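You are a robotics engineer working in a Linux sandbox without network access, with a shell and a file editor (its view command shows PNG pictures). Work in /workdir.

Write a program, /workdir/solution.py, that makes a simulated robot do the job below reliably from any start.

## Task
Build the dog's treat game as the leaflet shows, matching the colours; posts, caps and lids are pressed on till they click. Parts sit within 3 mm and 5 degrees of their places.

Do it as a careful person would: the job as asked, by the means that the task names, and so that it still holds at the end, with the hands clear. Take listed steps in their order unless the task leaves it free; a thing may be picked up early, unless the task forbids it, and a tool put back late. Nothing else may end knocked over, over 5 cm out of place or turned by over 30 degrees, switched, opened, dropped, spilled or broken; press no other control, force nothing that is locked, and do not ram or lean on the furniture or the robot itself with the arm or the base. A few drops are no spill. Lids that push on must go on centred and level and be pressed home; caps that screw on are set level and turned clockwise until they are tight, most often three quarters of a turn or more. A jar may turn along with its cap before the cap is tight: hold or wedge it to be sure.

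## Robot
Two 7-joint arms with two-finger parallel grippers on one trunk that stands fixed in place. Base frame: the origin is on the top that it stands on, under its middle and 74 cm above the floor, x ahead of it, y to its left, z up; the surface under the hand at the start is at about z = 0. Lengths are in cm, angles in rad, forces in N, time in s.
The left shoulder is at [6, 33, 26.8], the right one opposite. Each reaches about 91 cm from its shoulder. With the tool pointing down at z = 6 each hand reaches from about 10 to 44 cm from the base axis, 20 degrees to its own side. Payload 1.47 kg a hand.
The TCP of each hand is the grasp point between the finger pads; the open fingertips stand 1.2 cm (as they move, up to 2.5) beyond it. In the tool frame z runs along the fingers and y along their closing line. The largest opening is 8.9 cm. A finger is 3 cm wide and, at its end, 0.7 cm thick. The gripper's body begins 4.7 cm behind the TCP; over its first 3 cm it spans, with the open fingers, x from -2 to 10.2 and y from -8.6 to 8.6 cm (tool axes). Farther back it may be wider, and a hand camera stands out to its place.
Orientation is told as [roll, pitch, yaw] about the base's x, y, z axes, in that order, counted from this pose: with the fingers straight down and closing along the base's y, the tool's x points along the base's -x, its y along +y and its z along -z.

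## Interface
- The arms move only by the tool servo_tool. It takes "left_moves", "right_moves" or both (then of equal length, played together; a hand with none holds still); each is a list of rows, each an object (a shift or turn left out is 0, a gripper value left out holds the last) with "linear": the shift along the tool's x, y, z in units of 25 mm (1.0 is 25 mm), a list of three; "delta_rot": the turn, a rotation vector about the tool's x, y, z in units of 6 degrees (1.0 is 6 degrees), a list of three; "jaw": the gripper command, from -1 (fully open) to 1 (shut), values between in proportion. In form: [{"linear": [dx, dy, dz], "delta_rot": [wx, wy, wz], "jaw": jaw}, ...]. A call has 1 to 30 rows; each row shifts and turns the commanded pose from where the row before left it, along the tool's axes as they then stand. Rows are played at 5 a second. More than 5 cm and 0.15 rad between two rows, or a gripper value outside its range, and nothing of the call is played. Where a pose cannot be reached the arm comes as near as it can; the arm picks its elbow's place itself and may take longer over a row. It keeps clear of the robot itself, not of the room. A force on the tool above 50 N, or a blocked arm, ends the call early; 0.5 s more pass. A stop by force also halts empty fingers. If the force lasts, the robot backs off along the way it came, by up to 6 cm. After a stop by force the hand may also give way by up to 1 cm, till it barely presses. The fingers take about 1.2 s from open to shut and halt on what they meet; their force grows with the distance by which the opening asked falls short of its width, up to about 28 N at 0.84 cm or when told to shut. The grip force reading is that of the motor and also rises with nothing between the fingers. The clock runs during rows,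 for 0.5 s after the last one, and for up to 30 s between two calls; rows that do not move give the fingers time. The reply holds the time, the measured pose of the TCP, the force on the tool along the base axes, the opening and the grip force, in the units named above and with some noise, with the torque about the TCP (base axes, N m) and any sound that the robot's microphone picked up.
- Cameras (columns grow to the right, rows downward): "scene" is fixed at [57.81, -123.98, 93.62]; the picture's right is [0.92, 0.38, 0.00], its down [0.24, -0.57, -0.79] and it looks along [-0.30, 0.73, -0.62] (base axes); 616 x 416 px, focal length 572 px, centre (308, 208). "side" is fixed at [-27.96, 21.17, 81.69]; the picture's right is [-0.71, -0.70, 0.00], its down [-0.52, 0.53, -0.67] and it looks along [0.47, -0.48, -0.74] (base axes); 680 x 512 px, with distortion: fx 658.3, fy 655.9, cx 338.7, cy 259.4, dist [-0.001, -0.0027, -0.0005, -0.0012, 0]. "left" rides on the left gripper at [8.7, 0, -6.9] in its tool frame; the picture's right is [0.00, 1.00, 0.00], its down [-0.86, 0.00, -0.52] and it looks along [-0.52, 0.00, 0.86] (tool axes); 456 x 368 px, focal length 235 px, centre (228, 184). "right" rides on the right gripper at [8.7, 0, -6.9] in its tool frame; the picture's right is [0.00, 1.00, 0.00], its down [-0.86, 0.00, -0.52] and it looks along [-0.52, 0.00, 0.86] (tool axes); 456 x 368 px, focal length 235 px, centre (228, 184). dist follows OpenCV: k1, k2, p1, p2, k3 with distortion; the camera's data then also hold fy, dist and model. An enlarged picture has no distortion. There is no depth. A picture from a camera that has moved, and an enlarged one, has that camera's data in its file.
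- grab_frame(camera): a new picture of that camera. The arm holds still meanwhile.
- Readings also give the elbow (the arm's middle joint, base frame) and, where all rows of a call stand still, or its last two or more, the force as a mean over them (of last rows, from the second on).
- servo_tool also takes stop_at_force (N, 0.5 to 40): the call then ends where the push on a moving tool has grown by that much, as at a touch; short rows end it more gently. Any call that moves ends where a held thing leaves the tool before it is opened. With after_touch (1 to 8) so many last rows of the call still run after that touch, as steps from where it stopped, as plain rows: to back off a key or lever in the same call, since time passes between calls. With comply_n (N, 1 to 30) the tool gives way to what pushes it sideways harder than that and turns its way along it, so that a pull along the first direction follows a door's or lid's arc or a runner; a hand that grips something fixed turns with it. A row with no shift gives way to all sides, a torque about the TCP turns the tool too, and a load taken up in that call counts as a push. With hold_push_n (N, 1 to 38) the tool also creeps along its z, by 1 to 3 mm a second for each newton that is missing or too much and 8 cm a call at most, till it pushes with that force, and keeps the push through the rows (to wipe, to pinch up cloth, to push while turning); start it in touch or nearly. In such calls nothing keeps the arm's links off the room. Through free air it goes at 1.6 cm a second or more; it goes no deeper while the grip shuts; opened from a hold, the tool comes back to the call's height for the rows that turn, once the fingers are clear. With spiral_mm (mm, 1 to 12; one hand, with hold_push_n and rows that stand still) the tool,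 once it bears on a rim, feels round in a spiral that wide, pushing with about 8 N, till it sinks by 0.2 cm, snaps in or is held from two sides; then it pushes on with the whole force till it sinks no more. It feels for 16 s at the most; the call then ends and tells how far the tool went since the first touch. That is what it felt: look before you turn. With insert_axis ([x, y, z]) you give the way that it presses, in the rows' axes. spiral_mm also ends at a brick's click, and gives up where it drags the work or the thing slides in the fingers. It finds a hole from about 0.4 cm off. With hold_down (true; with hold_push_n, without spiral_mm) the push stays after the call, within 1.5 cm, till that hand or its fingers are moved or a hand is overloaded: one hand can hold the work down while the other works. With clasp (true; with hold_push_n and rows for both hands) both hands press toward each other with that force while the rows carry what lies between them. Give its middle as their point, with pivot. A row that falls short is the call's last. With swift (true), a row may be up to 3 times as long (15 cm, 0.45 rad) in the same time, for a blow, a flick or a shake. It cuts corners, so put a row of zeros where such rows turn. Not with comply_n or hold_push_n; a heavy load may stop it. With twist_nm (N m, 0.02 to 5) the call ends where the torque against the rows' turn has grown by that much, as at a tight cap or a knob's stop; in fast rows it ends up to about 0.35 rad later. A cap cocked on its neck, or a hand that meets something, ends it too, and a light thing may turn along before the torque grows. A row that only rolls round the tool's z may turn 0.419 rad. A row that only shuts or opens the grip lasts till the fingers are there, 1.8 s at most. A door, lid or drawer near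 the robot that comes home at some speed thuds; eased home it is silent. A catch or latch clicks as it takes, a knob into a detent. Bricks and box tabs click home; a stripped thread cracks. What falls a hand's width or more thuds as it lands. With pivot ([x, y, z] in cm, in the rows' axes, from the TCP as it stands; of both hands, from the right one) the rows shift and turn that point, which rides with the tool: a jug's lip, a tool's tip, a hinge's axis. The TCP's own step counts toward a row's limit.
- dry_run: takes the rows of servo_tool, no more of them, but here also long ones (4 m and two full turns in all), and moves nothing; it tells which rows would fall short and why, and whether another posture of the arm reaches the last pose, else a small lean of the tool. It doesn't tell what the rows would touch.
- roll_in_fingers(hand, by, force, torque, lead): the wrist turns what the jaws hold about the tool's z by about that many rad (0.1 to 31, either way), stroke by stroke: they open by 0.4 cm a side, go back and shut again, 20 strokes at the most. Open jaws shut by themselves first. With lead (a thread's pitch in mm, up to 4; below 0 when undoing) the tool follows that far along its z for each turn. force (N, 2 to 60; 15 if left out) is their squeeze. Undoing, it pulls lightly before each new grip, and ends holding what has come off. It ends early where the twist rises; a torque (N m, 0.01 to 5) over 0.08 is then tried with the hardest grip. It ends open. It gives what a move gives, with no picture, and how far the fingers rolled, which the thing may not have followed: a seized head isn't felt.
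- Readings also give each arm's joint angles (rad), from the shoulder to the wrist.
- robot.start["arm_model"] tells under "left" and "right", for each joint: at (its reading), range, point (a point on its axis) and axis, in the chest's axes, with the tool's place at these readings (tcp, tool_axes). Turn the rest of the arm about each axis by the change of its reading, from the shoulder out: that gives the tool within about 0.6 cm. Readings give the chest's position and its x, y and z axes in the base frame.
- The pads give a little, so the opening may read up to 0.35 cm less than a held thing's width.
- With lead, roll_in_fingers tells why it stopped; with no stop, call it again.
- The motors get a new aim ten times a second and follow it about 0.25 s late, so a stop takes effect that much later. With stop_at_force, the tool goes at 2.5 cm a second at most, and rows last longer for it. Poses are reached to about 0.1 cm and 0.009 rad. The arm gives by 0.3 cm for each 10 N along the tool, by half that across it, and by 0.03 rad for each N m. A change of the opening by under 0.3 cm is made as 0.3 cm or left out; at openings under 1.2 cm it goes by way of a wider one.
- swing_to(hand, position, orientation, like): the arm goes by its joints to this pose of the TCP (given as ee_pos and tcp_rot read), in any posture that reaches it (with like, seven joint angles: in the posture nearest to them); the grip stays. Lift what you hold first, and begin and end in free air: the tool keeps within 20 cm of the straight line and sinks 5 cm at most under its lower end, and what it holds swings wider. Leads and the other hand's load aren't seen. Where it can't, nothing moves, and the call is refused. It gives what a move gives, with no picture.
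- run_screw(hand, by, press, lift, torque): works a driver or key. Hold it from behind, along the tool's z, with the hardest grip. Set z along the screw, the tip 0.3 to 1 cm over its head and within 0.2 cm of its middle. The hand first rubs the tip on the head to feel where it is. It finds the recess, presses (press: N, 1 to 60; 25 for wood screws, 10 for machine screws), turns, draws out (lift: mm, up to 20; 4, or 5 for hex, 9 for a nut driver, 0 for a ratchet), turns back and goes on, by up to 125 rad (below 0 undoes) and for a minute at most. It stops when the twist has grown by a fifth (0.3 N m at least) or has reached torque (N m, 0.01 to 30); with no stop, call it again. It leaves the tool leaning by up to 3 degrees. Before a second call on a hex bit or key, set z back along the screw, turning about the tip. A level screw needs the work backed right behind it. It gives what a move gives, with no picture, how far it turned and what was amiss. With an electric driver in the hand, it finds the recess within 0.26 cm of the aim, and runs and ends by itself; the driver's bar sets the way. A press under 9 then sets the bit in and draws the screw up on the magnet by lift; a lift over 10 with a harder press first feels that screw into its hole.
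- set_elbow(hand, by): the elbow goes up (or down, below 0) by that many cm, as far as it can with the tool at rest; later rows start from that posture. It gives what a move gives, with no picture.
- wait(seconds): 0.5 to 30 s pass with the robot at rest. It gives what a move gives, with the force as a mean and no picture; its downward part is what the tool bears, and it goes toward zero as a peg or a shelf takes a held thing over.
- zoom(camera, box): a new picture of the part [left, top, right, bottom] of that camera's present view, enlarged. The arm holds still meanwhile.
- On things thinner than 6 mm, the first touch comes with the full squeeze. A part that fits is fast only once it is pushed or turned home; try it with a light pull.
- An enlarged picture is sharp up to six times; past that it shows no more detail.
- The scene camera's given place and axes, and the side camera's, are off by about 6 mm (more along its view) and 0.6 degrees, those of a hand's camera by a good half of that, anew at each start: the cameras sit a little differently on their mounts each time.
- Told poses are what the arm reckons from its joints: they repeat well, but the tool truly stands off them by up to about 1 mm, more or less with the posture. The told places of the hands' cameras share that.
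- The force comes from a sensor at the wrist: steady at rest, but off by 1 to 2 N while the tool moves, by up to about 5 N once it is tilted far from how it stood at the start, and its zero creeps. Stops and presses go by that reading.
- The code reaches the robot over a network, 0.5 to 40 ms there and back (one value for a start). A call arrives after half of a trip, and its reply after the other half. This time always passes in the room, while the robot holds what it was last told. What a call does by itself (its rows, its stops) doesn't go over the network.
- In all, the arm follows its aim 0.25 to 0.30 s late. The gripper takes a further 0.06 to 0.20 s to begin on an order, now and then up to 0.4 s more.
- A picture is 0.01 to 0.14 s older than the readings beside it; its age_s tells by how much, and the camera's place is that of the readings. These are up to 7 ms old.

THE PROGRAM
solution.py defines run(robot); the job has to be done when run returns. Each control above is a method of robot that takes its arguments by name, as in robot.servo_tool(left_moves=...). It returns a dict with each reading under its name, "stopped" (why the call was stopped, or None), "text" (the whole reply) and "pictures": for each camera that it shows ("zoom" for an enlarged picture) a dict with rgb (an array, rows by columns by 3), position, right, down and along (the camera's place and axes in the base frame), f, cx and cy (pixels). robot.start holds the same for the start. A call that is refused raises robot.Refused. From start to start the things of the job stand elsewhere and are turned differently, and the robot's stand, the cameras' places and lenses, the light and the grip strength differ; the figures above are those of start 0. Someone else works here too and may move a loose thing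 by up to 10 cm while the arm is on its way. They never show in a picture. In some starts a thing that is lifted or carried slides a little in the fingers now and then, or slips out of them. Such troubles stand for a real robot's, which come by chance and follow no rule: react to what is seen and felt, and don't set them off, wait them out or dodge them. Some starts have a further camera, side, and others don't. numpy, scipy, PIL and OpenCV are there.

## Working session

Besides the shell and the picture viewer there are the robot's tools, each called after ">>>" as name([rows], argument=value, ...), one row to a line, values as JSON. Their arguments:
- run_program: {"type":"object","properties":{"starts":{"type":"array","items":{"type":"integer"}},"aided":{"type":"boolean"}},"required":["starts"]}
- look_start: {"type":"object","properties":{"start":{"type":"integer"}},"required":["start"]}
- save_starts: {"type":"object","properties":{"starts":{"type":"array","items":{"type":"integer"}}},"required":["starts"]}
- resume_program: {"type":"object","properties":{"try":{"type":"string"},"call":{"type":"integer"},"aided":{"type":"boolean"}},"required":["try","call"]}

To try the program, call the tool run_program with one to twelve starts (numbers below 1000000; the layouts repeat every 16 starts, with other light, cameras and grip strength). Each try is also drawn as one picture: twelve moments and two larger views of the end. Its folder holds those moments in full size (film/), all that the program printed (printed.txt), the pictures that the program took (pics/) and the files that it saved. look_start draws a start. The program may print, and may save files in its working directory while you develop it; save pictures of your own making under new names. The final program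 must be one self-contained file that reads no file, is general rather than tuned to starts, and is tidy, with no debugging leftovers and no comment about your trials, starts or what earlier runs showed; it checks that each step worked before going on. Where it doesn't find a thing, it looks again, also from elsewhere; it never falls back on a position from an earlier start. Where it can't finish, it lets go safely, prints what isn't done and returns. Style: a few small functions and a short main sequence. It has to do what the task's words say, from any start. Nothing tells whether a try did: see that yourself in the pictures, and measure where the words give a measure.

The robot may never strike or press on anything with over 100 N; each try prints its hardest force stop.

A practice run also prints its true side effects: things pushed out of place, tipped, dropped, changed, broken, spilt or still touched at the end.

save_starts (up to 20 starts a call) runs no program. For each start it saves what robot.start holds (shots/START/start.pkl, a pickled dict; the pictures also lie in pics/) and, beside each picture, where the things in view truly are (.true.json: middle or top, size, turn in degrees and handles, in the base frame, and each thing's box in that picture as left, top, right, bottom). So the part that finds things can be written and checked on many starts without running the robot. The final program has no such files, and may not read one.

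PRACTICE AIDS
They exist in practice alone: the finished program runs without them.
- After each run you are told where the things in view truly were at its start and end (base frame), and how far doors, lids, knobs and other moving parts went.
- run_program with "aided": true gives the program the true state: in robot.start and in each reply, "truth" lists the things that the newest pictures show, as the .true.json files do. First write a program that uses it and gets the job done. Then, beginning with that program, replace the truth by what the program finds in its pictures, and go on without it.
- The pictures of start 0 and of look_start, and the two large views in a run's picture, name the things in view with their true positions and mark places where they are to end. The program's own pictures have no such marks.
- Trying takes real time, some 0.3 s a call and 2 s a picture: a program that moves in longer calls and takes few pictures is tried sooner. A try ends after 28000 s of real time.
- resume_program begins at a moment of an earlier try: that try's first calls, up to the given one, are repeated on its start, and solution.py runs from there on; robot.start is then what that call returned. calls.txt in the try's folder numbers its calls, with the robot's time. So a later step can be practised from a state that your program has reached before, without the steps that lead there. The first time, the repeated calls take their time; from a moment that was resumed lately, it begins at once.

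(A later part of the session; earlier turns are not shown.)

```bash
cd /workdir; cat src/d_arm.py
```

```text
# ---------------------------------------------------------------- the arms

class Trouble(Exception):
    """A step did not work; it may be tried again after a new look."""


def rows_along(poses, step, bend):
    """Rows of servo_tool that lead through the poses, in whole mm and half degrees as the arm takes them."""
    rows, now = [], poses[0]
    for a, b in zip(poses, poses[1:]):
        change = inv(a) @ b
        n = int(max(norm(change[:3, 3]) / step, norm(turn_of(change)) / bend)) + 1
        for share in np.arange(1, n + 1) / n:
            rest = inv(now) @ a @ pose(change[:3, 3] * share, turn_of(change) * share)
            way, degrees = (rest[:3, 3] * 10).round() / 10, (np.degrees(turn_of(rest)) * 2).round() / 2
            rows.append({'linear': (way / 2.5).tolist(), 'delta_rot': (degrees / 6).tolist()})
            now = now @ pose(way, np.radians(degrees))
    return rows


class Arm:
    REACH = 63.5    # from the shoulder to the wrist
    INWARD = 1.3    # how far it can swing toward the middle and stay well clear of the trunk

    def __init__(self, robot, side):
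        self.robot, self.side = robot, side
        self.sign = 1 if side == 'left' else -1
        self.shoulder = np.array([6., 33. * self.sign, 0.])
        self.mount_error, self.calibrated, self.parked, self.clicks = np.eye(4), False, False, 0
        self.load = self.held = None    # what it holds, and the pose of that in the tool's frame
        self.mishaps = []               # poses at which something went wrong
        self.beyond = []                # poses that turned out to be out of reach
        self.table_hues = [TABLE_HUE] * 2   # as expected, and then as each picture of its camera has shown it
        self.read(robot.start)

    def read(self, reply):
        def reading(name):
            return np.array(reply[f'{self.side}_{name}'])
        self.pose = pose(reading('ee_pos'), Rotation.from_euler('xyz', reading('tcp_rot')).as_rotvec()) @ turn(y=np.pi)
        self.gap, self.joints = float(reading('finger_gap')), reading('joint angles')
        self.clicks += 'snap' in reply['text']
        log_reply(self, reply)  #D

    def call(self, control, **arguments):
        """Uses one of the robot's controls; returns why it was cut short, if it was."""
        try:
            reply = getattr(self.robot, control)(**arguments)
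        except self.robot.Refused as refusal:
            raise Trouble(str(refusal)) from refusal
        self.read(reply)
        if self.load and (self.gap < 1 or 'left the tool' in str(reply['stopped'])):
            self.load.pose, self.load = pose(self.pose[:3, 3] * (1, 1, 0)), None
            raise Trouble('it slipped out of the fingers')
        if self.load:
            self.load.pose = self.pose @ self.held
        return reply['stopped']

    def play(self, rows, **options):
        self.parked = False
        for i in range(0, len(rows), 30):
            stopped = self.call('servo_tool', **{self.side + '_moves': rows[i:i + 30]}, **options)
            if stopped:
                return stopped

    def move(self, *poses, step=3.5, bend=0.13, **options):
        return self.play(rows_along([self.pose, *poses], step, bend), **options)

    def go(self, *poses, within=0.8, **options):
        """Moves through free air, and makes sure of arriving."""
        stopped = self.move(*poses, **options)
        if stopped or norm((self.pose - poses[-1])[:3, 3]) > within:
            self.fail(poses[-1], stopped or f'the {self.side} hand fell short of its aim')

    def fail(self, T, reason):
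        self.mishaps.append(T)
        raise Trouble(reason)

    def grip(self, gap):
        self.play([{'jaw': float(np.clip(1 - 2 * gap / 8.9, -1, 1))}])

    def look(self):
        self.call('wait', seconds=0.6)
        picture = self.robot.grab_frame(camera=self.side)['pictures'][self.side]
        self.table_hues.append(commonest_hue(picture['rgb']))
        return View(picture, self)

    def zoom(self, view, points, margin=0.8):
        """An enlarged picture of these points; view is the camera's present one."""
        uv = np.clip(view.project(points), 0, view.size)
        span = np.ptp(uv, axis=0) + 2 * margin * view.scale(points.mean(0))
        size = view.size * np.clip((span / view.size).max(), 0.2, 1)
        corner = np.clip((uv.min(0) + uv.max(0) - size) / 2, 0, view.size - size)
        reply = self.robot.zoom(camera=self.side, box=[int(v) for v in (*corner, *(corner + size))])
        return View(reply['pictures']['zoom'], self)

    def polar(self, T):
        """Radius, azimuth and height about the shoulder; the wrist's twist; the fingers' lean."""
        x, y, z = T[:3, 3] - self.shoulder
        azimuth = np.arctan2(y, x)
        R = turn(z=-azimuth) @ T @ turn(x=np.pi)
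        axis = np.cross((0, 0, 1), R[:3, 2])
        lean = axis * np.arccos(np.clip(R[2, 2], -1, 1)) / max(norm(axis), 1e-9)
        return np.r_[np.hypot(x, y), azimuth, z, turn_of(turn(*-lean) @ R)[2], lean[:2]]

    def from_polar(self, radius, azimuth, z, twist=0., lean_x=0., lean_y=0.):
        return (pose(self.shoulder, (0, 0, azimuth)) @ pose((radius, 0, z), (lean_x, lean_y, 0))
                @ turn(z=twist) @ turn(x=np.pi))

    def clear_of_trunk(self, azimuth, margin=0.):
        return self.sign * np.clip(self.sign * azimuth, margin - self.INWARD, 2)

    def wrist(self, T):
        """The pose of the wrist's middle joint for this pose of the tool; it turns about its y."""
        W = T @ shift(z=-24.7)
        return W @ turn(z=heading_of((self.shoulder - W[:3, 3])[:2] @ W[:2, :3])) @ shift(x=7.6)

    def stretch(self, T):
        """How far out and how far up from the shoulder the wrist then is."""
        x, y, z = moved(turn(z=-heading_of(T[:3, 3] - self.shoulder)), self.wrist(T)[:3, 3] - self.shoulder)
        return np.sign(x) * np.hypot(x, y), z - 26.8

    def headroom(self, T):
        """How far the hand can rise from this pose."""
        out, up = self.stretch(T)
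        return np.sqrt(max(self.REACH ** 2 - out ** 2, 0)) - up

    def strain(self, T):
        """A cost for poses that twist the wrist, stretch the arm, or fold it till the elbow must swing aside."""
        (out, up), twist = self.stretch(T), self.polar(T)[3]
        swing = np.interp(np.hypot(out, up), (10.3, 12, 15), (0.6, 0.35, 0))
        x, y, _ = moved(T, [(0, 0, -8), (9, 0, -9)]).T     # the hand's body and its camera
        from_columns = min(np.hypot(x - self.shoulder[0], abs(y) - abs(self.shoulder[1])) - (13.8, 10))
        if (out < 7 or np.hypot(out, up) < 10.3 or abs(twist) + swing > 2.75 or self.headroom(T) < 15
                or from_columns < 0 or any(unlike(T, old) < 0.4 for old in self.beyond)):
            return np.inf
        mishaps = sum(max(0, 2 - unlike(T, old)) for old in self.mishaps)
        return 0.2 * twist ** 2 + 10 * swing + max(0, out - 48) / 10 + 3 * max(0, 1.5 - from_columns) + 4 * mishaps

    def arc(self, start, goal, height):
        """Poses that lead up to height, or as near as the arm can, round the shoulder and down to goal."""
        a, b = self.polar(start), self.polar(goal)
        if start is self.pose:
            wound = self.sign * self.joints[6]
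            a[3] = wound + wrap(a[3] - wound)
        a[2], b[2] = max(a[2], height), max(b[2], height)
        poses = [self.from_polar(*v) for v in np.linspace(a, b, 9)]
        return [shift(z=min(0, self.headroom(T))) @ T for T in poses] + [goal]

    def rise(self, height):
        """Lifts the hand to that height, or as near as it reaches; slantwise if the other arm is in the way."""
        def missing(height):
            return min(height - self.pose[2, 3], self.headroom(self.pose))

        if missing(height) > 0.5:
            self.move(shift(z=missing(height)) @ self.pose)
        if missing(min(height, 26)) > 2:
            way = moved(turn(z=self.polar(self.pose)[1]), (-0.5, 0, 1)) * missing(height)
            self.go(shift(*way) @ self.pose, within=2, stop_at_force=6)

    def travel(self, goal, height=32., **options):
        if abs(self.joints[2]) > 0.4:
            self.raise_elbow()
        self.rise(height)
        self.go(*self.arc(self.pose, goal, height), **options)

    def reaches(self, poses):
        rows = rows_along([self.pose, *poses], step=100, bend=3)
        try:
            text = self.robot.dry_run(**{self.side + '_moves': rows})['text']  #D
            if 'every row is in reach' not in text: log('   dry', len(rows), text[:700])  #D
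            return 'every row is in reach' in text  #D
            return 'every row is in reach' in self.robot.dry_run(**{self.side + '_moves': rows})['text']
        except self.robot.Refused:
            return False

    def raise_elbow(self):
        self.call('set_elbow', hand=self.side, by=30)

    def untangle(self):
        """Swings back to the plain posture if the upper arm or the wrist has turned over and there is a way."""
        for azimuth in (self.clear_of_trunk(self.polar(self.pose)[1]), 0.):
            if max(abs(self.joints[[2, 4]])) > 1.7:
                with suppress(Trouble):
                    self.call('swing_to', hand=self.side, position=self.from_polar(38, azimuth, 42)[:3, 3].tolist(),
                              orientation=[0, 0, wrap(azimuth + np.pi)], like=[azimuth, -0.3, 0, 1.6, 0, 1.9, 0])

    def park(self, away_from):
        spots = [self.from_polar(28, azimuth * self.sign, 45) for azimuth in (0.25, 0.7, 1.2)]
        self.travel(next((T for T in spots if norm((T[:3, 3] - away_from)[:2]) > 36), spots[-1]), height=42)
        self.parked = True
```

```bash
cd /workdir; cat src/e_bench.py src/f_plan.py
```

```text
# ---------------------------------------------------------------- what stands where

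CLASH = 40.     # the cost of a pose in which the hand would touch another thing


class Bench:
    """The arms, the kit as last seen, and the pictures that show which space is free."""

    def __init__(self, robot):
        self.robot = robot
        self.arms = [Arm(robot, side) for side in ('left', 'right')]
        self.arm = self.arms[0]     # the one in use
        self.board, self.parts = Thing('board', 'wood'), parts_in_order()
        self.overviews = []

    def others(self, thing):
        return [other for other in (self.board, *self.parts) if other is not thing and other.pose is not None]

    def seat(self, part):
        return self.board.pose @ part.place

    def in_place(self, part, shift_limit, turn_limit):
        errors = [inv(T) @ part.pose @ shift(*part.middle) for T in alike(part, self.seat(part))]
        error = min(errors, key=lambda T: norm(turn_of(T)))
        log('error', part, error[:3, 3] - part.middle, np.degrees(turn_of(error)))  #D
        return (norm(error[:3, 3] - part.middle) < shift_limit
                and norm(turn_of(error)[:3 if part.kind.symmetry else 2]) < turn_limit)

    def use(self, arm):
        for other in self.arms:
            if other is not arm and not other.parked:
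                self.arm = other
                other.park(self.board.centre())
        self.arm = arm
        return arm

    def overview(self, point, aside=0.):
        """A picture of that spot from high above, from so far to the side."""
        def cost(arm):
            distance = arm.polar(pose(point))[0]
            return 0.2 * abs(distance - 36) + max(0, distance - 58) + 8 * arm.parked

        arm = self.use(min(self.arms, key=cost))
        distance, bearing = arm.polar(pose(point))[:2]
        radius, lean = (np.interp(distance, (15, 30, 52, 72), v) for v in ((33, 37, 44, 60), (-0.1, 0.05, 0.45, 0.5)))
        azimuth = arm.clear_of_trunk(bearing, abs(aside) / (radius + 6)) + aside / (radius + 6)
        sideways = distance * np.sin(bearing - azimuth) / 80
        arm.travel(arm.from_polar(radius, azimuth, 36, 0, sideways, -lean), 36, within=np.inf)
        return arm.look()

    def close_ups(self, points, aside=17):
        """Enlarged pictures of these points from two sides."""
        views = (self.overview(points.mean(0), side * aside) for side in (-1, 1))
        return [view.arm.zoom(view, points) for view in views]

    def fit_board(self, views, spread=ON_TABLE, **options):
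        """Finds the board anew near where it was, with the posts and caps that are fast on it."""
        board = self.board
        board.pose = before = pose((*board.pose[:2, 3], 0), (0, 0, heading_of(board.pose[:, 0])))
        riders = [part for part in self.parts if part.clicked and part.name != 'lid']
        share = fit(board, views, self.others(board), spread, riders=riders, **options)
        log_fit(self, board, views, share)  #D
        if share < 0.55:
            board.pose = before
        return share >= 0.55

    def look_at_board(self):
        view = self.overview(self.board.centre())
        if not self.fit_board([view], spread=ROUGHLY, reach=2):
            self.board.pose = next(search(self.board, [view], [], self.board.centre(), 25), self.board.pose)
            if not self.fit_board([view], spread=ROUGHLY, reach=2):
                raise Trouble('the board was not made out')
        return view

    def calibrate(self, arm):
        """Finds how the hand's camera sits on its mount, from pictures of the board."""
        arm.grip(0)
        views = []
        for x, twist in ((-8, -1.5), (8, -1.5), (0, 0), (8, 1.5), (-8, 1.5)):
            spot = self.board.pose @ shift(x, 2, BOARD_TOP)
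            radius, azimuth = arm.polar(spot)[:2]
            arm.travel(arm.from_polar(min(radius, 62), azimuth, 21, twist), 21 if views else 32, within=np.inf)
            views.append(arm.look())
            views.append(arm.zoom(views[-1], moved(spot, square(5, 0))))
        if not self.fit_board(views, spread=(1, 1, 0.01, 0.001, 0.001, 0.1), reach=1.2,
                              camera_spread=(0.4, 0.4, 0.4, 0.01, 0.01, 0.01)):
            arm.mount_error = np.eye(4)
            raise Trouble('the board is not where it was')
        arm.calibrated = True
        log('mount', arm.mount_error[:3, 3], np.degrees(turn_of(arm.mount_error)))  #D

    def find(self, part, views, around, radius, rests=(np.eye(4),), least=0.45):
        """Looks for a loose part where it was, or near by in one of these rests; else it keeps its old pose."""
        before, others = part.pose, self.others(part)
        starts = [] if before is None else [before]
        starts += [T @ turn(z=yaw) for rest in rests for T in search(part, views, others, around, radius, rest)
                   for yaw in ((0, 0.5, -0.5) if part.name == 'post' and T[2, 2] > 0.9 else (0,))]
        views = [view for view in views if view.arm.calibrated] or views
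        share = fit_best(part, starts, views, others, at_rest(part))
        log('find', part, share, None if part.pose is None else part.centre())  #D
        if share < least:
            part.pose = before
        return share >= least

    def update_others(self, part, view):
        """Notes where the other loose parts in this view are now; they may have been moved or knocked over."""
        for other in self.others(part)[1:]:
            if not other.base and view.sees(other.points()) > 0.8 and not self.find(other, [view], other.centre(), 12):
                self.find(other, [view], other.centre(), 18, other.rests(), least=0.75)

    def unseen(self, points):
        """Which of these points no overview showed to be free."""
        return sum(sample(view.free, view.project(points)) for view in self.overviews) < 0.5

    def rooms(self, points, part, within=3):
        """Yields the room that is left between these points and each other thing near them."""
        for other in self.others(part):
            radius = norm(other.corners - other.middle, axis=1).max()
            near = points[norm(points - other.centre(), axis=1) < radius + within]
            if len(near):
                yield outside(other.hull(), near).max(1).min()

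    def room(self, points, part):
        """The room between these points and the nearest other thing, or the robot's body."""
        return min([room_to_body(points), *self.rooms(points, part, within=10)])

    def crowding(self, arm, T, gap, part):
        """A cost for how near the hand and wrist come to other things, and to space that was not seen to be free."""
        points = np.vstack([moved(T, hand_points(gap)), moved(arm.wrist(T), WRIST_POINTS)])
        if points[:, 2].min() < 0.1:
            return np.inf
        cost = sum(2 * max(0, 1.5 - room) ** 2 + CLASH * (room < 0.2) for room in self.rooms(points, part))
        to_body, to_other_arm = room_to_body(points), norm((points - arm.shoulder * (1, -1, 1))[:, :2], axis=1).min()
        cost += 3 * max(0, 1.5 - to_body) ** 2 + CLASH * (to_body < -1) + 4 * max(0, 14.5 - to_other_arm)
        points = points[::3]
        unknown = np.sum(self.unseen(points) & self.unseen(points * (1, 1, 0)) & (points[:, 2] < 30))
        return cost + min(3 * unknown, CLASH + unknown / 2)


def find_board(bench):
    """Looks out from both hands and from the fixed cameras, turning further till the board shows."""
    robot, board, views = bench.robot, bench.board, []
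    for arm in bench.arms:
        arm.rise(34)
        arm.grip(0)
    for azimuth in (0, 0.6, -0.4):
        for bench.arm in bench.arms:
            bench.arm.travel(bench.arm.from_polar(33, azimuth * bench.arm.sign, 45, 0, 0, -0.54), 42)
            bench.arm.raise_elbow()
            views.append(bench.arm.look())
        views += [View(robot.grab_frame(camera=name)['pictures'][name])
                  for name in ('scene', 'side') if name in robot.start['pictures']]
        board.pose = next(search(board, views, [], np.array([35, 0, 0]), 75, least=0.35), None)
        if board.pose is not None:
            return views
    raise Trouble('the board was not found')


def survey(bench):
    """Finds the board and the parts round it."""
    views = find_board(bench)
    views += [bench.overview(moved(bench.board.pose, (x, -4, 0))) for x in (28, -28)]
    views.append(bench.look_at_board())
    bench.calibrate(bench.arm)
    for part in bench.parts:
        bench.find(part, [view for view in views if view.arm], bench.board.centre(), 60)
    for view in views:
        table = cv2.morphologyEx(view.maps['table'], cv2.MORPH_OPEN, np.ones((5, 5)))
        view.free = np.maximum(table, cv2.dilate(np.float32(view.paint(bench.others(None)) > 0), np.ones((7, 7))))
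    bench.overviews = views


def examine(bench, part, view):
    """Makes out how the part lies that was glimpsed in this view: from two more sides, or four if it is hidden."""
    around = part.centre() + square(norm(part.corners - part.middle, axis=1).max() + 3, -3, 3)
    views, others, starts = [view] + bench.close_ups(around), bench.others(part), [part.pose]
    if any(hides(other.hull(), close.told[:3, 3], part.centre()[None]) for other in others for close in views[1:]):
        views += bench.close_ups(around, aside=32)
    for rest in part.rests():
        starts += list(search(part, views, others, part.centre(), 6, rest, np.arange(0, 15, 0.9)))[:1]
    starts += [T @ turn(x=lean) for T in starts[1:] for lean in (0.35, -0.35) if part.name != 'tube']
    fit_best(part, starts, views, others, ANYHOW, reach=1.2)
    share = fit(part, views, others, ANYHOW)
    orient(part, views[1:])
    log_fit(bench, part, views, share, part.pose)  #D
    part.settle()
    return share > 0.45


def locate(bench, part):
    """Looks for a part that may lie anywhere and anyhow: first where it was, then round the board."""
    bench.arm.grip(0)
    bench.look_at_board()
    part.rest_on(None)
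    last = bench.seat(part) if part.pose is None else part.pose
    ring = moved(bench.board.pose, np.vstack([(0, 0, 0), lathe((28, 0), n=6), lathe((50, 0), n=8)]))
    ring = ring[~bench.unseen(ring)]
    for spot in [last[:3, 3] * (1, 1, 0), *sorted(ring, key=lambda spot: norm(spot - last[:3, 3]))]:
        view, others = bench.overview(spot), bench.others(part)
        starts = [T for rest in part.rests() for T in search(part, [view], others, spot, 35, rest, (0, BOARD_TOP, 14))]
        if (fit_best(part, [bench.seat(part), *starts], [view], others, ON_TABLE) > 0.3
                and examine(bench, part, view)):
            break
    else:
        part.pose = last
        raise Trouble('it was not found')
    bench.update_others(part, view)
    if bench.in_place(part, *((2, np.inf) if part.clicked else (0.5, 0.1))):
        part.rest_on(bench.board)
    else:
        part.clicked = False


# ---------------------------------------------------------------- planning

@dataclass
class Plan:
    arm: Arm
    grasp: np.ndarray       # the tool's pose at the part
    release: np.ndarray     # the tool's pose at the part's new place
    move: str               # 'build' it in, 'stand' it on the table, or 'push' or 'drag' it into the open


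def width_of(part):
    """A cup is taken by its knob while it stands, else by its rim."""
    return 5. if part.name == 'cup' and not part.upright() else part.kind.width


def tilt_of(up):
    """The tilt of the hand at which this direction in the tool's frame points up."""
    return np.arctan2(up[0], -up[2])


def lowest_tip(T, gap):
    return moved(T, box(*finger_boxes(gap)[0]))[:, 2].min()


def grasps(part):
    """Yields poses of the tool that take the part, each with a cost."""
    frame, width, grips = part.pose, width_of(part), [part.kind.grip]
    if not part.upright():
        grips = {'post': (9., 4.), 'tube': (7.8, 2.3)}.get(part.name, [0.25])[:1 if frame[2, 2] < -0.7 else 2]
    if frame[2, 2] < -0.7 and part.name != 'cup':
        frame = frame @ shift(z=part.height) @ turn(x=np.pi)
    if part.name in ('post', 'cap'):
        yaws = np.arange(0, 2 * np.pi, np.pi / 2)
    else:
        yaws = np.arange(0, 2 * np.pi, np.pi / 6) + (heading_of(frame[2]) if abs(frame[2, 2]) < 0.99 else 0)
    holds = [(grip, yaw, 0.5 * (grips[0] - grip)) for grip, yaw in product(grips, yaws)]
    if part.name == 'tube' and part.upright():  # beside its pins, or else above them
        holds = [(grips[0], half + off, 3.8 * abs(off)) for half in (0, np.pi) for off in (0, 0.3, -0.3)]
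        holds += [(7.7, yaw, 15) for yaw in yaws]
    floor = BOARD_TOP if part.in_well() else part.lowest()
    for (grip, yaw, cost), tilt in product(holds, (0, 0.15, -0.15, 0.3, -0.3, 0.45, -0.52, 0.6, 0.75, 0.9, 1.05)):
        T = frame @ turn(z=yaw) @ hand_pose((0, 0, 0), 0)
        angle = wrap(tilt - tilt_of(T[2]))
        if abs(T[2, 1]) > 0.45 or abs(angle) > 2.2:
            continue
        tips = (1.2 * np.sin(angle), 0, grip + 1.4 * abs(np.sin(angle)) + max(0, -np.cos(angle)))
        T = frame @ turn(z=yaw) @ hand_pose(tips, 0, angle) @ shift(z=-tip_depth(width))
        yield shift(z=max(0, floor + 0.25 - lowest_tip(T, width))) @ T, cost + 10 * abs(tilt) + 10 * abs(T[2, 1])


def before(grasp):
    return grasp @ shift(z=-9)


def into_game(bench, part, grasp):
    """The poses of the tool that put the part, so grasped, in its place, each with a cost."""
    held = inv(grasp) @ part.pose
    over_pins = part.name == 'tube' and abs(held[1, 0]) > 0.4
    if over_pins or not part.upright() or abs(tilt_of(held[:, 2])) > part.kind.most_tilt:
        return []
    return [(T @ inv(held), 0) for T in alike(part, bench.seat(part))]


def free_places(bench, part, arm):
    """The best few places on the table where the hand has room to tilt far both ways, each with a cost."""
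    seat, places = bench.seat(part)[:3, 3], []
    builder = min(bench.arms, key=lambda other: norm(other.shoulder - seat))
    for radius, azimuth in product((36, 42, 49), arm.sign * np.arange(-arm.INWARD, 1.7, 0.14)):
        spot = arm.from_polar(radius, azimuth, 0)[:3, 3]
        room = bench.room(spot + [(0, 0, 1)], part)
        if room > 5 and not bench.unseen(spot + lathe((0, 0), (4, 0), (8, 0), n=8)).any():
            cost = (max(0, 10 - room) + 0.05 * norm(spot - part.centre()) + 0.05 * norm(spot - seat)
                    + max(0, norm(spot - builder.shoulder) - 56))
            for twist in (1.3, -1.3, 0)[:3 if radius > 45 else 2]:
                place = arm.from_polar(radius, azimuth, 0, twist)
                tilted = [shift(z=3) @ place @ turn(y=tilt) for tilt in (-0.52, 1.05)]
                more = sum(arm.strain(T) + bench.crowding(arm, T, 7, part) for T in tilted)
                places.append((place, cost + more + abs(twist)))
    return sorted(places, key=lambda place: place[1])[:8]


def onto_table(part, grasp, places):
    """Yields poses of the tool that set the part down, turned toward upright as far as the hand can, with costs."""
    held, now = inv(grasp) @ part.pose, tilt_of(grasp[2])
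    needed = wrap(tilt_of(held[:, 2]) - now)
    for turned in (needed, 0, np.pi / 2, -np.pi / 2):
        tilt, left = now + turned, abs(wrap(needed - turned))
        T = hand_pose((0, 0, 0), 0, tilt)
        height = -moved(T @ held, part.corners)[:, 2].min()
        fall = max(0, 0.15 - height - lowest_tip(T, width_of(part)))
        facing = turn(z=np.pi * (wrap(needed - turned) < -0.5))     # so that the next turn goes the roomy way
        if -1.1 < tilt < 1.1 and fall < 0.8 and (turned == needed or left < abs(needed) + 0.01 > 0.5):
            for place, cost in places:
                release = shift(z=height + fall) @ place @ facing @ turn(y=tilt)
                yield release, cost + 12 * left + 5 * fall + 2 * abs(tilt)


def best_lift(bench, part, move, limit, settled):
    """The way to lift the part with the most room and the least strain; once settled, the hand would rather stay."""
    if room_to_body(part.points() * (1, 1, 0) + (0, 0, 9.7)) < 0 and limit < np.inf:     # it is under the plate
        return None
    takes = [(cost + arm.strain(T) + 3 * arm.parked - 10 * (settled and unlike(arm.pose, before(T)) < 1), arm, T)
             for T, cost in grasps(part) for arm in bench.arms]
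    places = lru_cache(lambda arm: free_places(bench, part, arm))
    best, least, width = None, np.inf, width_of(part)
    for cost, arm, grasp in sorted(takes, key=lambda take: take[0]):
        if cost < min(least, limit):
            cost += max(bench.crowding(arm, T, width + 2, part) for T in (grasp, before(grasp)))
        if cost < min(least, limit):
            releases = into_game(bench, part, grasp) if move == 'build' else onto_table(part, grasp, places(arm))
            for release, more in releases:
                total = cost + more + arm.strain(release)
                if total < least:
                    total += bench.crowding(arm, release, width + 1, part)
                if total < least:
                    best, least = Plan(arm, grasp, release, move), total
    if best: best.total = least  #D
    return best


def free_ways(bench, part):
    """Yields shifts that take the part past the other things to where a hand can grip it, each with a cost."""
    points = part.points() + (0, 0, 1.2 if part.in_well() else 0.4)
    plain = [(T, cost) for T, cost in grasps(part) if cost < 5]
    least_room = min(0, bench.room(points, part) - 0.1)
    for bearing, length in product(np.arange(0, 2 * np.pi, np.pi / 8), (3.5, 7, 13)):
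        way = moved(turn(z=heading_of(bench.board.pose[:, 0]) + bearing), (length, 0, 0))
        if bench.room(np.vstack([points + way * share for share in np.linspace(0.2, 1, 8)]), part) > least_room:
            spot, footprint = (part.centre() + way) * (1, 1, 0), (points + way) * (1, 1, 0) + (0, 0, 1)
            unknown = bench.unseen(np.vstack([spot + lathe((4, 0), (8, 0), n=8), spot - way / 2 + square(3, 0)]))
            there = [(shift(*way) @ T, cost) for T, cost in plain]
            taking = min([CLASH] + [cost + arm.strain(T) + bench.crowding(arm, T, width_of(part) + 2, part)
                                    for (T, cost), arm in product(there, bench.arms) if arm.strain(T) < CLASH])
            cramped = 4 * max(0, 6 - bench.room(footprint, part)) + 3 * max(0, 10 - room_to_body(footprint))
            yield way, taking + cramped + 3 * unknown.sum() + 0.3 * length


def touches(part, way):
    """Yields poses of the shut fingertips behind the part or one of its ends, or on its top if that is low."""
    ahead, middle, low, top = way / norm(way), part.centre() * (1, 1, 0), part.lowest(), part.points()[:, 2].max()
    end = part.pose[:3, 2] * (1, 1, 0) * (part.height / 2 - 1.5)
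    tips = [('drag', middle + (0, 0, top + 0.5), 5)] if top - low < 4.5 and not part.in_well() else []
    for side, z in product((0, 1, -1) if norm(np.cross(ahead, end)) > 2.5 else (0,), (low + 0.7, BOARD_TOP + 0.4)):
        line = middle + side * end + (0, 0, z) - np.outer(np.arange(9, 0, -0.1), ahead)
        gaps = outside(part.hull(), line).max(1)
        if low < z < top - 0.7 and gaps.min() < 0:
            tips += [('push', line[np.argmax(gaps < gap)], 10 * abs(side)) for gap in (1.4, 2.3)]
    for (move, tip, cost), yaw, tilt in product(tips, np.arange(0, 2 * np.pi, np.pi / 4), (0, 0.3, 0.6)):
        T = hand_pose(tip + (0, 0, 1.5 * np.sin(tilt)), heading_of(way) + yaw, tilt) @ shift(z=-tip_depth(0))
        yield move, T, cost + 10 * tilt + 3 * abs(np.sin(2 * yaw))


def best_slide(bench, part):
    """The best way to get the part into the open without taking hold of it."""
    slides = [(cost + more + 3 * arm.parked, Plan(arm, T, shift(*way) @ T, move))
              for way, cost in free_ways(bench, part) for move, T, more in touches(part, way) for arm in bench.arms]
    best, least = None, np.inf
    for cost, plan in sorted(slides, key=lambda slide: slide[0]):
        arm, poses = plan.arm, [before(plan.grasp), *np.linspace(plan.grasp, plan.release, 9)]
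        if cost < least and outside(part.hull(), moved(plan.grasp, hand_points(0))).max(1).min() > 0.3:
            cost += arm.strain(plan.grasp) + arm.strain(plan.release)
            if cost < least and all(bench.crowding(arm, T, 0, part) < min(CLASH / 2, least - cost) for T in poses):
                best, least = plan, cost + max(bench.crowding(arm, T, 0, part) for T in poses)
    if best: best.total = least  #D
    return best


def plan_move(bench, part, settled):
    """Plans to take the part to its place; failing that, to stand it on a better spot or to slide it to one."""
    for move, limit in (('build', CLASH), ('stand', CLASH), ('slide', CLASH), ('build', np.inf), ('stand', np.inf)):
        for _ in range(8):
            plan = best_slide(bench, part) if move == 'slide' else best_lift(bench, part, move, limit, settled)
            if not plan:
                break
            arm = bench.use(plan.arm)
            there = [*arm.arc(arm.pose, before(plan.grasp), 32), plan.grasp]
            down = [shift(z=z) @ plan.release for z in (12, 9, 6, 3, 0)]
            onward = down[::-1] if move == 'slide' else arm.arc(plan.grasp, down[0], 26) + down[1:]
            if arm.reaches(there + onward):
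                log('plan', part, arm.side, plan.total, plan.move, arm.polar(plan.grasp), arm.polar(plan.release))  #D
                return plan
            arm.beyond.append(plan.release if arm.reaches(there) else plan.grasp)
            log('no reach', arm.side, plan.total, arm.polar(plan.grasp), arm.polar(plan.release), arm.beyond[-1] is plan.grasp)  #D
    raise Trouble('no hand can move it')
```

```bash
cd /workdir; cat src/g_steps.py
```

```text
# ---------------------------------------------------------------- the steps

LEAN = 0.11     # of a part as its first edge goes in


def approach(bench, part, plan, gap):
    """Brings the hand before the part; where space is tight, it comes down slowly and stops at a touch."""
    arm, goal = plan.arm, before(plan.grasp)
    arm.grip(gap)
    if bench.crowding(arm, goal, gap, part) < 3:
        arm.travel(goal)
    else:
        arm.travel(arm.arc(arm.pose, goal, 32)[-2], within=np.inf)
        arm.go(goal, step=0.5, stop_at_force=6)


def aim(bench, part):
    """Brings an open hand over the part and returns a plan that rests on a close look at it."""
    plan = plan_move(bench, part, settled=False)
    for _ in range(4):
        arm = plan.arm
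        if plan.move in ('push', 'drag'):
            return plan
        if plan.move == 'build' and not arm.calibrated:
            bench.calibrate(arm)
        approach(bench, part, plan, width_of(part) + 2)
        view = arm.look()
        if not bench.find(part, [view], part.centre(), 13):
            arm.fail(plan.grasp, 'it is not where it was')
        bench.update_others(part, view)
        close = arm.zoom(view, moved(part.pose, part.corners))
        share = fit(part, [close], bench.others(part), at_rest(part), reach=0.4)
        orient(part, [close])
        part.settle()
        log_fit(bench, part, [close], share)  #D
        plan = plan_move(bench, part, settled=True)
        if share > 0.4 and plan.arm is arm and unlike(arm.pose, before(plan.grasp)) < 1:
            return plan
    plan.arm.fail(plan.grasp, 'it was not made out')


def pick(bench, part, plan):
    """Takes the part, if a last look still shows it between the fingers, and lifts it a little."""
    arm, width, expected = plan.arm, width_of(part), part.pose
    arm.grip(width + 2)
    arm.go(before(plan.grasp))
    arm.go(plan.grasp @ shift(z=-4), stop_at_force=6)
    share = fit(part, [arm.look()], bench.others(part), ON_TABLE)
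    change, part.pose = norm(part.centre() - moved(expected, part.middle)), expected
    log('last look', share, change)  #D
    if share < 0.3 or change > 0.6:
        arm.fail(plan.grasp, 'it is not where it was')
    arm.go(plan.grasp, step=0.5, stop_at_force=5)
    arm.grip(0)
    if abs(arm.gap - width) > 0.45:
        arm.fail(plan.grasp, f'the fingers closed to {arm.gap:.1f} cm')
    held, part.taken_from = inv(arm.pose) @ part.pose, part.pose
    arm.load, arm.held = part, shift(y=-moved(held, (0, 0, inv(held)[2, 3]))[1]) @ held
    if arm.move(shift(z=3) @ arm.pose, step=1, stop_at_force=8):
        arm.load = None
        arm.fail(plan.grasp, 'it is stuck')


def carry(bench, part, goal):
    """Carries the part just high enough to clear the kit, and higher where the way was not seen to be free."""
    arm = bench.arm
    height = 17 + norm(moved(arm.held, part.corners), axis=1).max()
    if any(bench.crowding(arm, T, part.kind.width, part) > 1 for T in arm.arc(arm.pose, goal, height)[:-1]):
        height = 33
    log('carry', height)  #D
    arm.travel(goal, height)


def let_go(arm, room):
    arm.load = None
    arm.grip(arm.gap + room)
    arm.go(arm.pose @ shift(z=-4), shift(z=4) @ arm.pose @ shift(z=-4.5), step=2, within=np.inf)


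def set_down(bench, part, release):
    arm = bench.arm
    carry(bench, part, shift(z=9) @ release)
    arm.raise_elbow()
    arm.go(shift(z=3) @ release, step=2, stop_at_force=6)
    arm.move(shift(z=-0.3) @ release, step=0.25, stop_at_force=2.5)
    log('set down', (arm.pose - release)[:3, 3], arm.joints)  #D
    part.pose = release @ arm.held
    part.settle(0.7)
    let_go(arm, 1.6)


def mate_of(bench, part):
    """The post that a cap goes on, or the tube that a lid goes on."""
    name = {'cap': 'post', 'lid': 'tube'}.get(part.name)
    return next((other for other in bench.parts if other.name == name and other.place[0, 3] == part.place[0, 3]), None)


def sight(bench, part):
    """From above its place, measures how the part lies in the hand and where exactly it has to go."""
    arm, mate = bench.arm, mate_of(bench, part)
    view = arm.look()
    slid = [shift(z=-way) @ part.pose for way in np.arange(0, part.height - part.kind.grip, 0.8)]
    close = arm.zoom(view, np.vstack([moved(T, part.corners) for T in slid]))
    spread = ROLLS_IN_HAND if part.name == 'tube' else IN_HAND
    share = fit_best(part, slid, [close], bench.others(part), spread, axes=arm.pose)
    if part.name == 'post':
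        orient(part, [close])
    log_fit(bench, part, [close], share, inv(arm.pose) @ part.pose, arm.held)  #D
    if share < 0.4 or not part.upright():
        raise Trouble('it was not made out in the hand')
    arm.held = inv(arm.pose) @ part.pose
    below = arm.zoom(view, moved(bench.seat(part), square(3, part.kind.depth)))
    if not bench.fit_board([view, below], spread=(1, 1, 0.1, 0.003, 0.003, 0.1)):
        raise Trouble('the board is not where it was')
    if part.name in ('post', 'cup'):
        fit(bench.board, [below], bench.others(bench.board), (0.2, 0.2, 0.01, 0.001, 0.001, 0.001), 0.2)
        log_fit(bench, bench.board, [below], 0.)  #D
    seat = bench.seat(part)
    if mate:
        share = fit(mate, [below], bench.others(mate), (0.3, 0.3, 0.03, 0.02, 0.003, 0.01), 0.4, seat)
        log_fit(bench, mate, [below], share, inv(bench.seat(mate)) @ mate.pose)  #D
        if share > 0.4:
            seat[:2, 3] = moved(mate.pose, (0, 0, mate.height))[:2]
    return seat


def leaning(part, seat, held, way, lean, aside, height):
    """The tool's pose with the part's edge on that side so far beside and above where it goes in."""
    edge, aside = shift(*way * abs(part.kind.edge)), way * aside * np.sign(part.kind.edge)
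    return (seat @ edge @ shift(*aside) @ shift(z=part.kind.depth + height)
            @ turn(*np.cross((0, 0, 1), way) * lean) @ inv(held @ edge))


def ways_to_lean(bench, part, seat, held):
    """The sides to which the part can lean as it goes in; first the one with the most room and the least strain."""
    arm, ways = bench.arm, lathe((1, 0), n=8)
    inward = 1 if arm.stretch(seat @ inv(held))[0] > 35 else -1

    def cost(way):
        T = leaning(part, seat, held, way, LEAN, 0, 1)
        return (min(CLASH, arm.strain(T)) + bench.crowding(arm, T, arm.gap, part)
                + 0.3 * inward * norm(moved(seat, way) - arm.shoulder))

    return sorted({'cup': ways, 'lid': ways[::4]}.get(part.name, ways[1::2]), key=cost)


def insert(bench, part, seat, attempt):
    """Dips one edge of the leaning part in, draws it against the wall, rights it and lowers it."""
    arm, kind, held = bench.arm, part.kind, bench.arm.held
    if kind.symmetry:
        seat = max(alike(part, seat), key=lambda T: np.trace(T.T[:3, :3] @ (arm.pose @ held)[:3, :3]))
    else:
        held = held @ turn(z=heading_of((inv(arm.pose @ held) @ seat)[:, 0]))
    way, lean = ways_to_lean(bench, part, seat, held)[attempt % 2], LEAN * bool(kind.edge)
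    start, wall, dip = (-0.4, 0.25, -0.45 - 0.07 * part.height) if attempt else (-0.25, 0.18, -0.45)
    at = partial(leaning, part, seat, held, way)

    def height():
        return moved(inv(seat) @ arm.pose @ held, way * abs(kind.edge))[2] - kind.depth

    def where(what):  #D
        T = inv(seat @ shift(*way * abs(kind.edge)) @ shift(z=kind.depth)) @ arm.pose @ held @ shift(*way * abs(kind.edge))  #D
        log(what, way, T[:3, 3] * 10, np.degrees(turn_of(T)))  #D
    arm.go(at(0, 0, height()), at(0, 0, 4), at(lean, start, 2), step=2)
    arm.go(at(lean, start, 0.5), step=0.5, stop_at_force=10)
    where('over')  #D
    if kind.edge:
        arm.move(at(lean, start, dip), step=0.1, stop_at_force=3)
        where('dipped')  #D
        dip = height()
        arm.move(at(lean, wall, dip), at(0, wall, dip), step=0.1, bend=0.02, stop_at_force=10)
        where('righted')  #D
    arm.move(at(0, 0, min(height(), 0.5) - 0.1), at(0, 0, -kind.depth - 0.4), step=0.2,
             stop_at_force=15 if kind.press_gap else 4)
    where('lowered')  #D
    return height() < min(-0.5 * kind.depth, 0.6 - kind.depth)


def put_in(bench, part, release):
    """Brings the held part to its place in the game."""
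    arm, clicks = bench.arm, bench.arm.clicks
    back = release[:3, 2] / release[2, 2] if part.kind.press_gap else np.array([0, 0, 1])
    above = shift(*back * part.kind.hover) @ shift(z=part.kind.depth) @ release
    carry(bench, part, above)
    for attempt in range(4):
        if insert(bench, part, sight(bench, part), attempt):
            part.rest_on(bench.board)
            let_go(arm, 1.2)
            part.clicked = arm.clicks > clicks
            return
        arm.go(shift(z=above[2, 3] - arm.pose[2, 3]) @ arm.pose, above, step=2)
        arm.call('wait', seconds=4)     # a tube that was touched swings for a while
    arm.fail(release, 'it did not go in')


def press_home(bench, part):
    """Presses on the part with the fingertips, harder each time, till it clicks."""
    arm, gap, clicks = bench.arm, part.kind.press_gap, bench.arm.clicks
    top = np.r_[moved(part.pose, (0, 0, part.height))[:2], part.kind.seat + part.height]
    row = heading_of(bench.board.pose[:, 0])
    quarter = np.pi / 2 * round(wrap(heading_of(arm.pose[:, 0]) - row) / (np.pi / 2))
    home = hand_pose(top + (0, 0, tip_depth(gap)), row + quarter)
    arm.grip(gap)
    arm.travel(shift(z=2) @ home, arm.pose[2, 3])
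    for force in (5, 22, 32, 40):
        arm.move(shift(z=-1.8) @ home, step=0.2, stop_at_force=force)
        log('pressed', force, arm.pose[2, 3] - home[2, 3], arm.clicks - clicks)  #D
        if arm.clicks > clicks or abs(arm.pose[2, 3] - home[2, 3]) > 0.65:     # it is on the rim, or gone
            break
    arm.go(shift(z=6) @ home, step=2, within=np.inf)
    part.presses += 1
    part.clicked = arm.clicks > clicks


def seen_in_place(bench, part, views):
    part.pose = seat = min(alike(part, bench.seat(part)), key=lambda T: norm(T - part.pose))
    share = fit(part, views, bench.others(part), SEATED, reach=0.4)
    log_fit(bench, part, views, share)  #D
    good, part.pose = share > 0.5 and bench.in_place(part, 0.5, np.radians(5)), seat
    return good


def slide(bench, part, plan):
    """Pushes or drags the part into the open with the shut fingertips, and sees where it has got to."""
    arm = plan.arm
    approach(bench, part, plan, 0)
    arm.go(plan.grasp, step=0.5, stop_at_force=5)
    if plan.move == 'drag':
        rows = [{}] * 9 + rows_along([arm.pose, plan.release], step=0.7, bend=0.1)
        arm.play(rows, hold_push_n=6, insert_axis=(-arm.pose[2, :3]).tolist(), stop_at_force=15)
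    else:
        arm.move(plan.release, step=0.5, stop_at_force=8)
    log('slid', (arm.pose - plan.release)[:3, 3])  #D
    part.pose = shift(*(arm.pose - plan.grasp)[:2, 3]) @ part.pose
    withdraw(bench)
    locate(bench, part)


def move_on(bench, part):
    """Takes the part to its place, or one step nearer to that."""
    plan = aim(bench, part)
    if plan.move != 'build':
        plan.arm.mishaps.append(plan.grasp)     # so that a move that did not help is not made again
    if plan.move in ('push', 'drag'):
        return slide(bench, part, plan)
    pick(bench, part, plan)
    (put_in if plan.move == 'build' else set_down)(bench, part, plan.release)


def make_room(bench, part):
    """If the part cannot go straight to its place, first builds in its neighbours of the same step that can."""
    def ready(part):
        return not part.base and best_lift(bench, part, 'build', CLASH, settled=False)

    for other in bench.others(part):
        if other.name == part.name:
            now, then = (norm((T[:3, 3] - part.centre())[:2]) for T in (other.pose, bench.seat(other)))
            if now < 16 < then and not ready(part) and ready(other):
                persist(bench, build_in, other)


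def build_in(bench, part):
    """Puts the part in its place, presses it home and checks it there."""
    log('=====', part)  #D
    if not part.base:
        make_room(bench, part)
    for _ in range(6):
        if not part.base:
            move_on(bench, part)
    if not part.base:
        raise Trouble('it did not stand up')
    if part.kind.press_gap and not part.clicked:
        press_home(bench, part)
    arm = bench.arm
    view = arm.look()
    bench.fit_board([view])
    if not seen_in_place(bench, part, [arm.zoom(view, moved(bench.seat(part), part.corners))]):
        raise Trouble('it does not sit in its place')
    if part.kind.press_gap and not part.clicked:
        if part.presses < 3:
            raise Trouble('it did not click')
        print(f'{part}: it is pressed right down, but no click was heard')
    arm.rise(26)
    arm.raise_elbow()
    part.done = True


def withdraw(bench):
    """After trouble: lifts the hand clear, and puts back what it still holds."""
    arm = bench.arm
    arm.call('wait', seconds=1.5)
    if not arm.load and 0.5 < arm.gap < 7:
        arm.grip(arm.gap + 1.5)
    if arm.pose[2, 3] < 28:
        arm.move(arm.pose @ shift(z=0 if arm.load else -4), step=2)
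        arm.rise(31)
    arm.untangle()
    arm.raise_elbow()
    if arm.load:
        part = arm.load
        releases = [(part.taken_from @ inv(arm.held), -10), *onto_table(part, arm.pose, free_places(bench, part, arm))]
        set_down(bench, part, min(releases, key=lambda release: release[1] + arm.strain(release[0]))[0])


def persist(bench, step, part=None, tries=12):
    """Does the step, starting afresh after any trouble; tells whether it got done."""
    for arm in bench.arms:
        arm.mishaps, arm.beyond = [], []
    for attempt in range(tries + 1):
        try:
            if attempt:
                withdraw(bench)
            if attempt < tries:
                if part and (attempt or part.pose is None or not part.upright()):
                    locate(bench, part)
                step(bench, part) if part else step(bench)
                return True
        except (Trouble, bench.robot.Refused) as trouble:
            print(f'{part or "the kit"}: {trouble}')
            log_trouble(bench, part, trouble)  #D
    return False


def check(bench):
    """Takes a last look from two sides, and marks as lost what has left its place."""
    bench.arm.grip(0)
    bench.look_at_board()
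    views = bench.close_ups(moved(bench.board.pose, box((-14.5, 14.5), (-8.5, 8.5), (0, 14))))
    bench.fit_board(views)
    lost = [part for part in bench.parts if part.name not in ('post', 'tube') and not seen_in_place(bench, part, views)]
    log('out of place', *lost)  #D
    for part in lost:
        part.base, part.local, part.done = None, None, False


def clear_hands(bench):
    bench.use(bench.arm).park(bench.board.centre())


def run(robot):
    bench = Bench(robot)
    if persist(bench, survey, tries=3):
        for _ in range(3):
            if not all(part.done or persist(bench, build_in, part) for part in bench.parts):
                break
            persist(bench, check, tries=2)
            if all(part.done for part in bench.parts):
                break
        persist(bench, clear_hands, tries=2)
    missing = [str(part) for part in bench.parts if not part.done]
    print('Not done: ' + ', '.join(missing) if missing else 'The game is built.')
```

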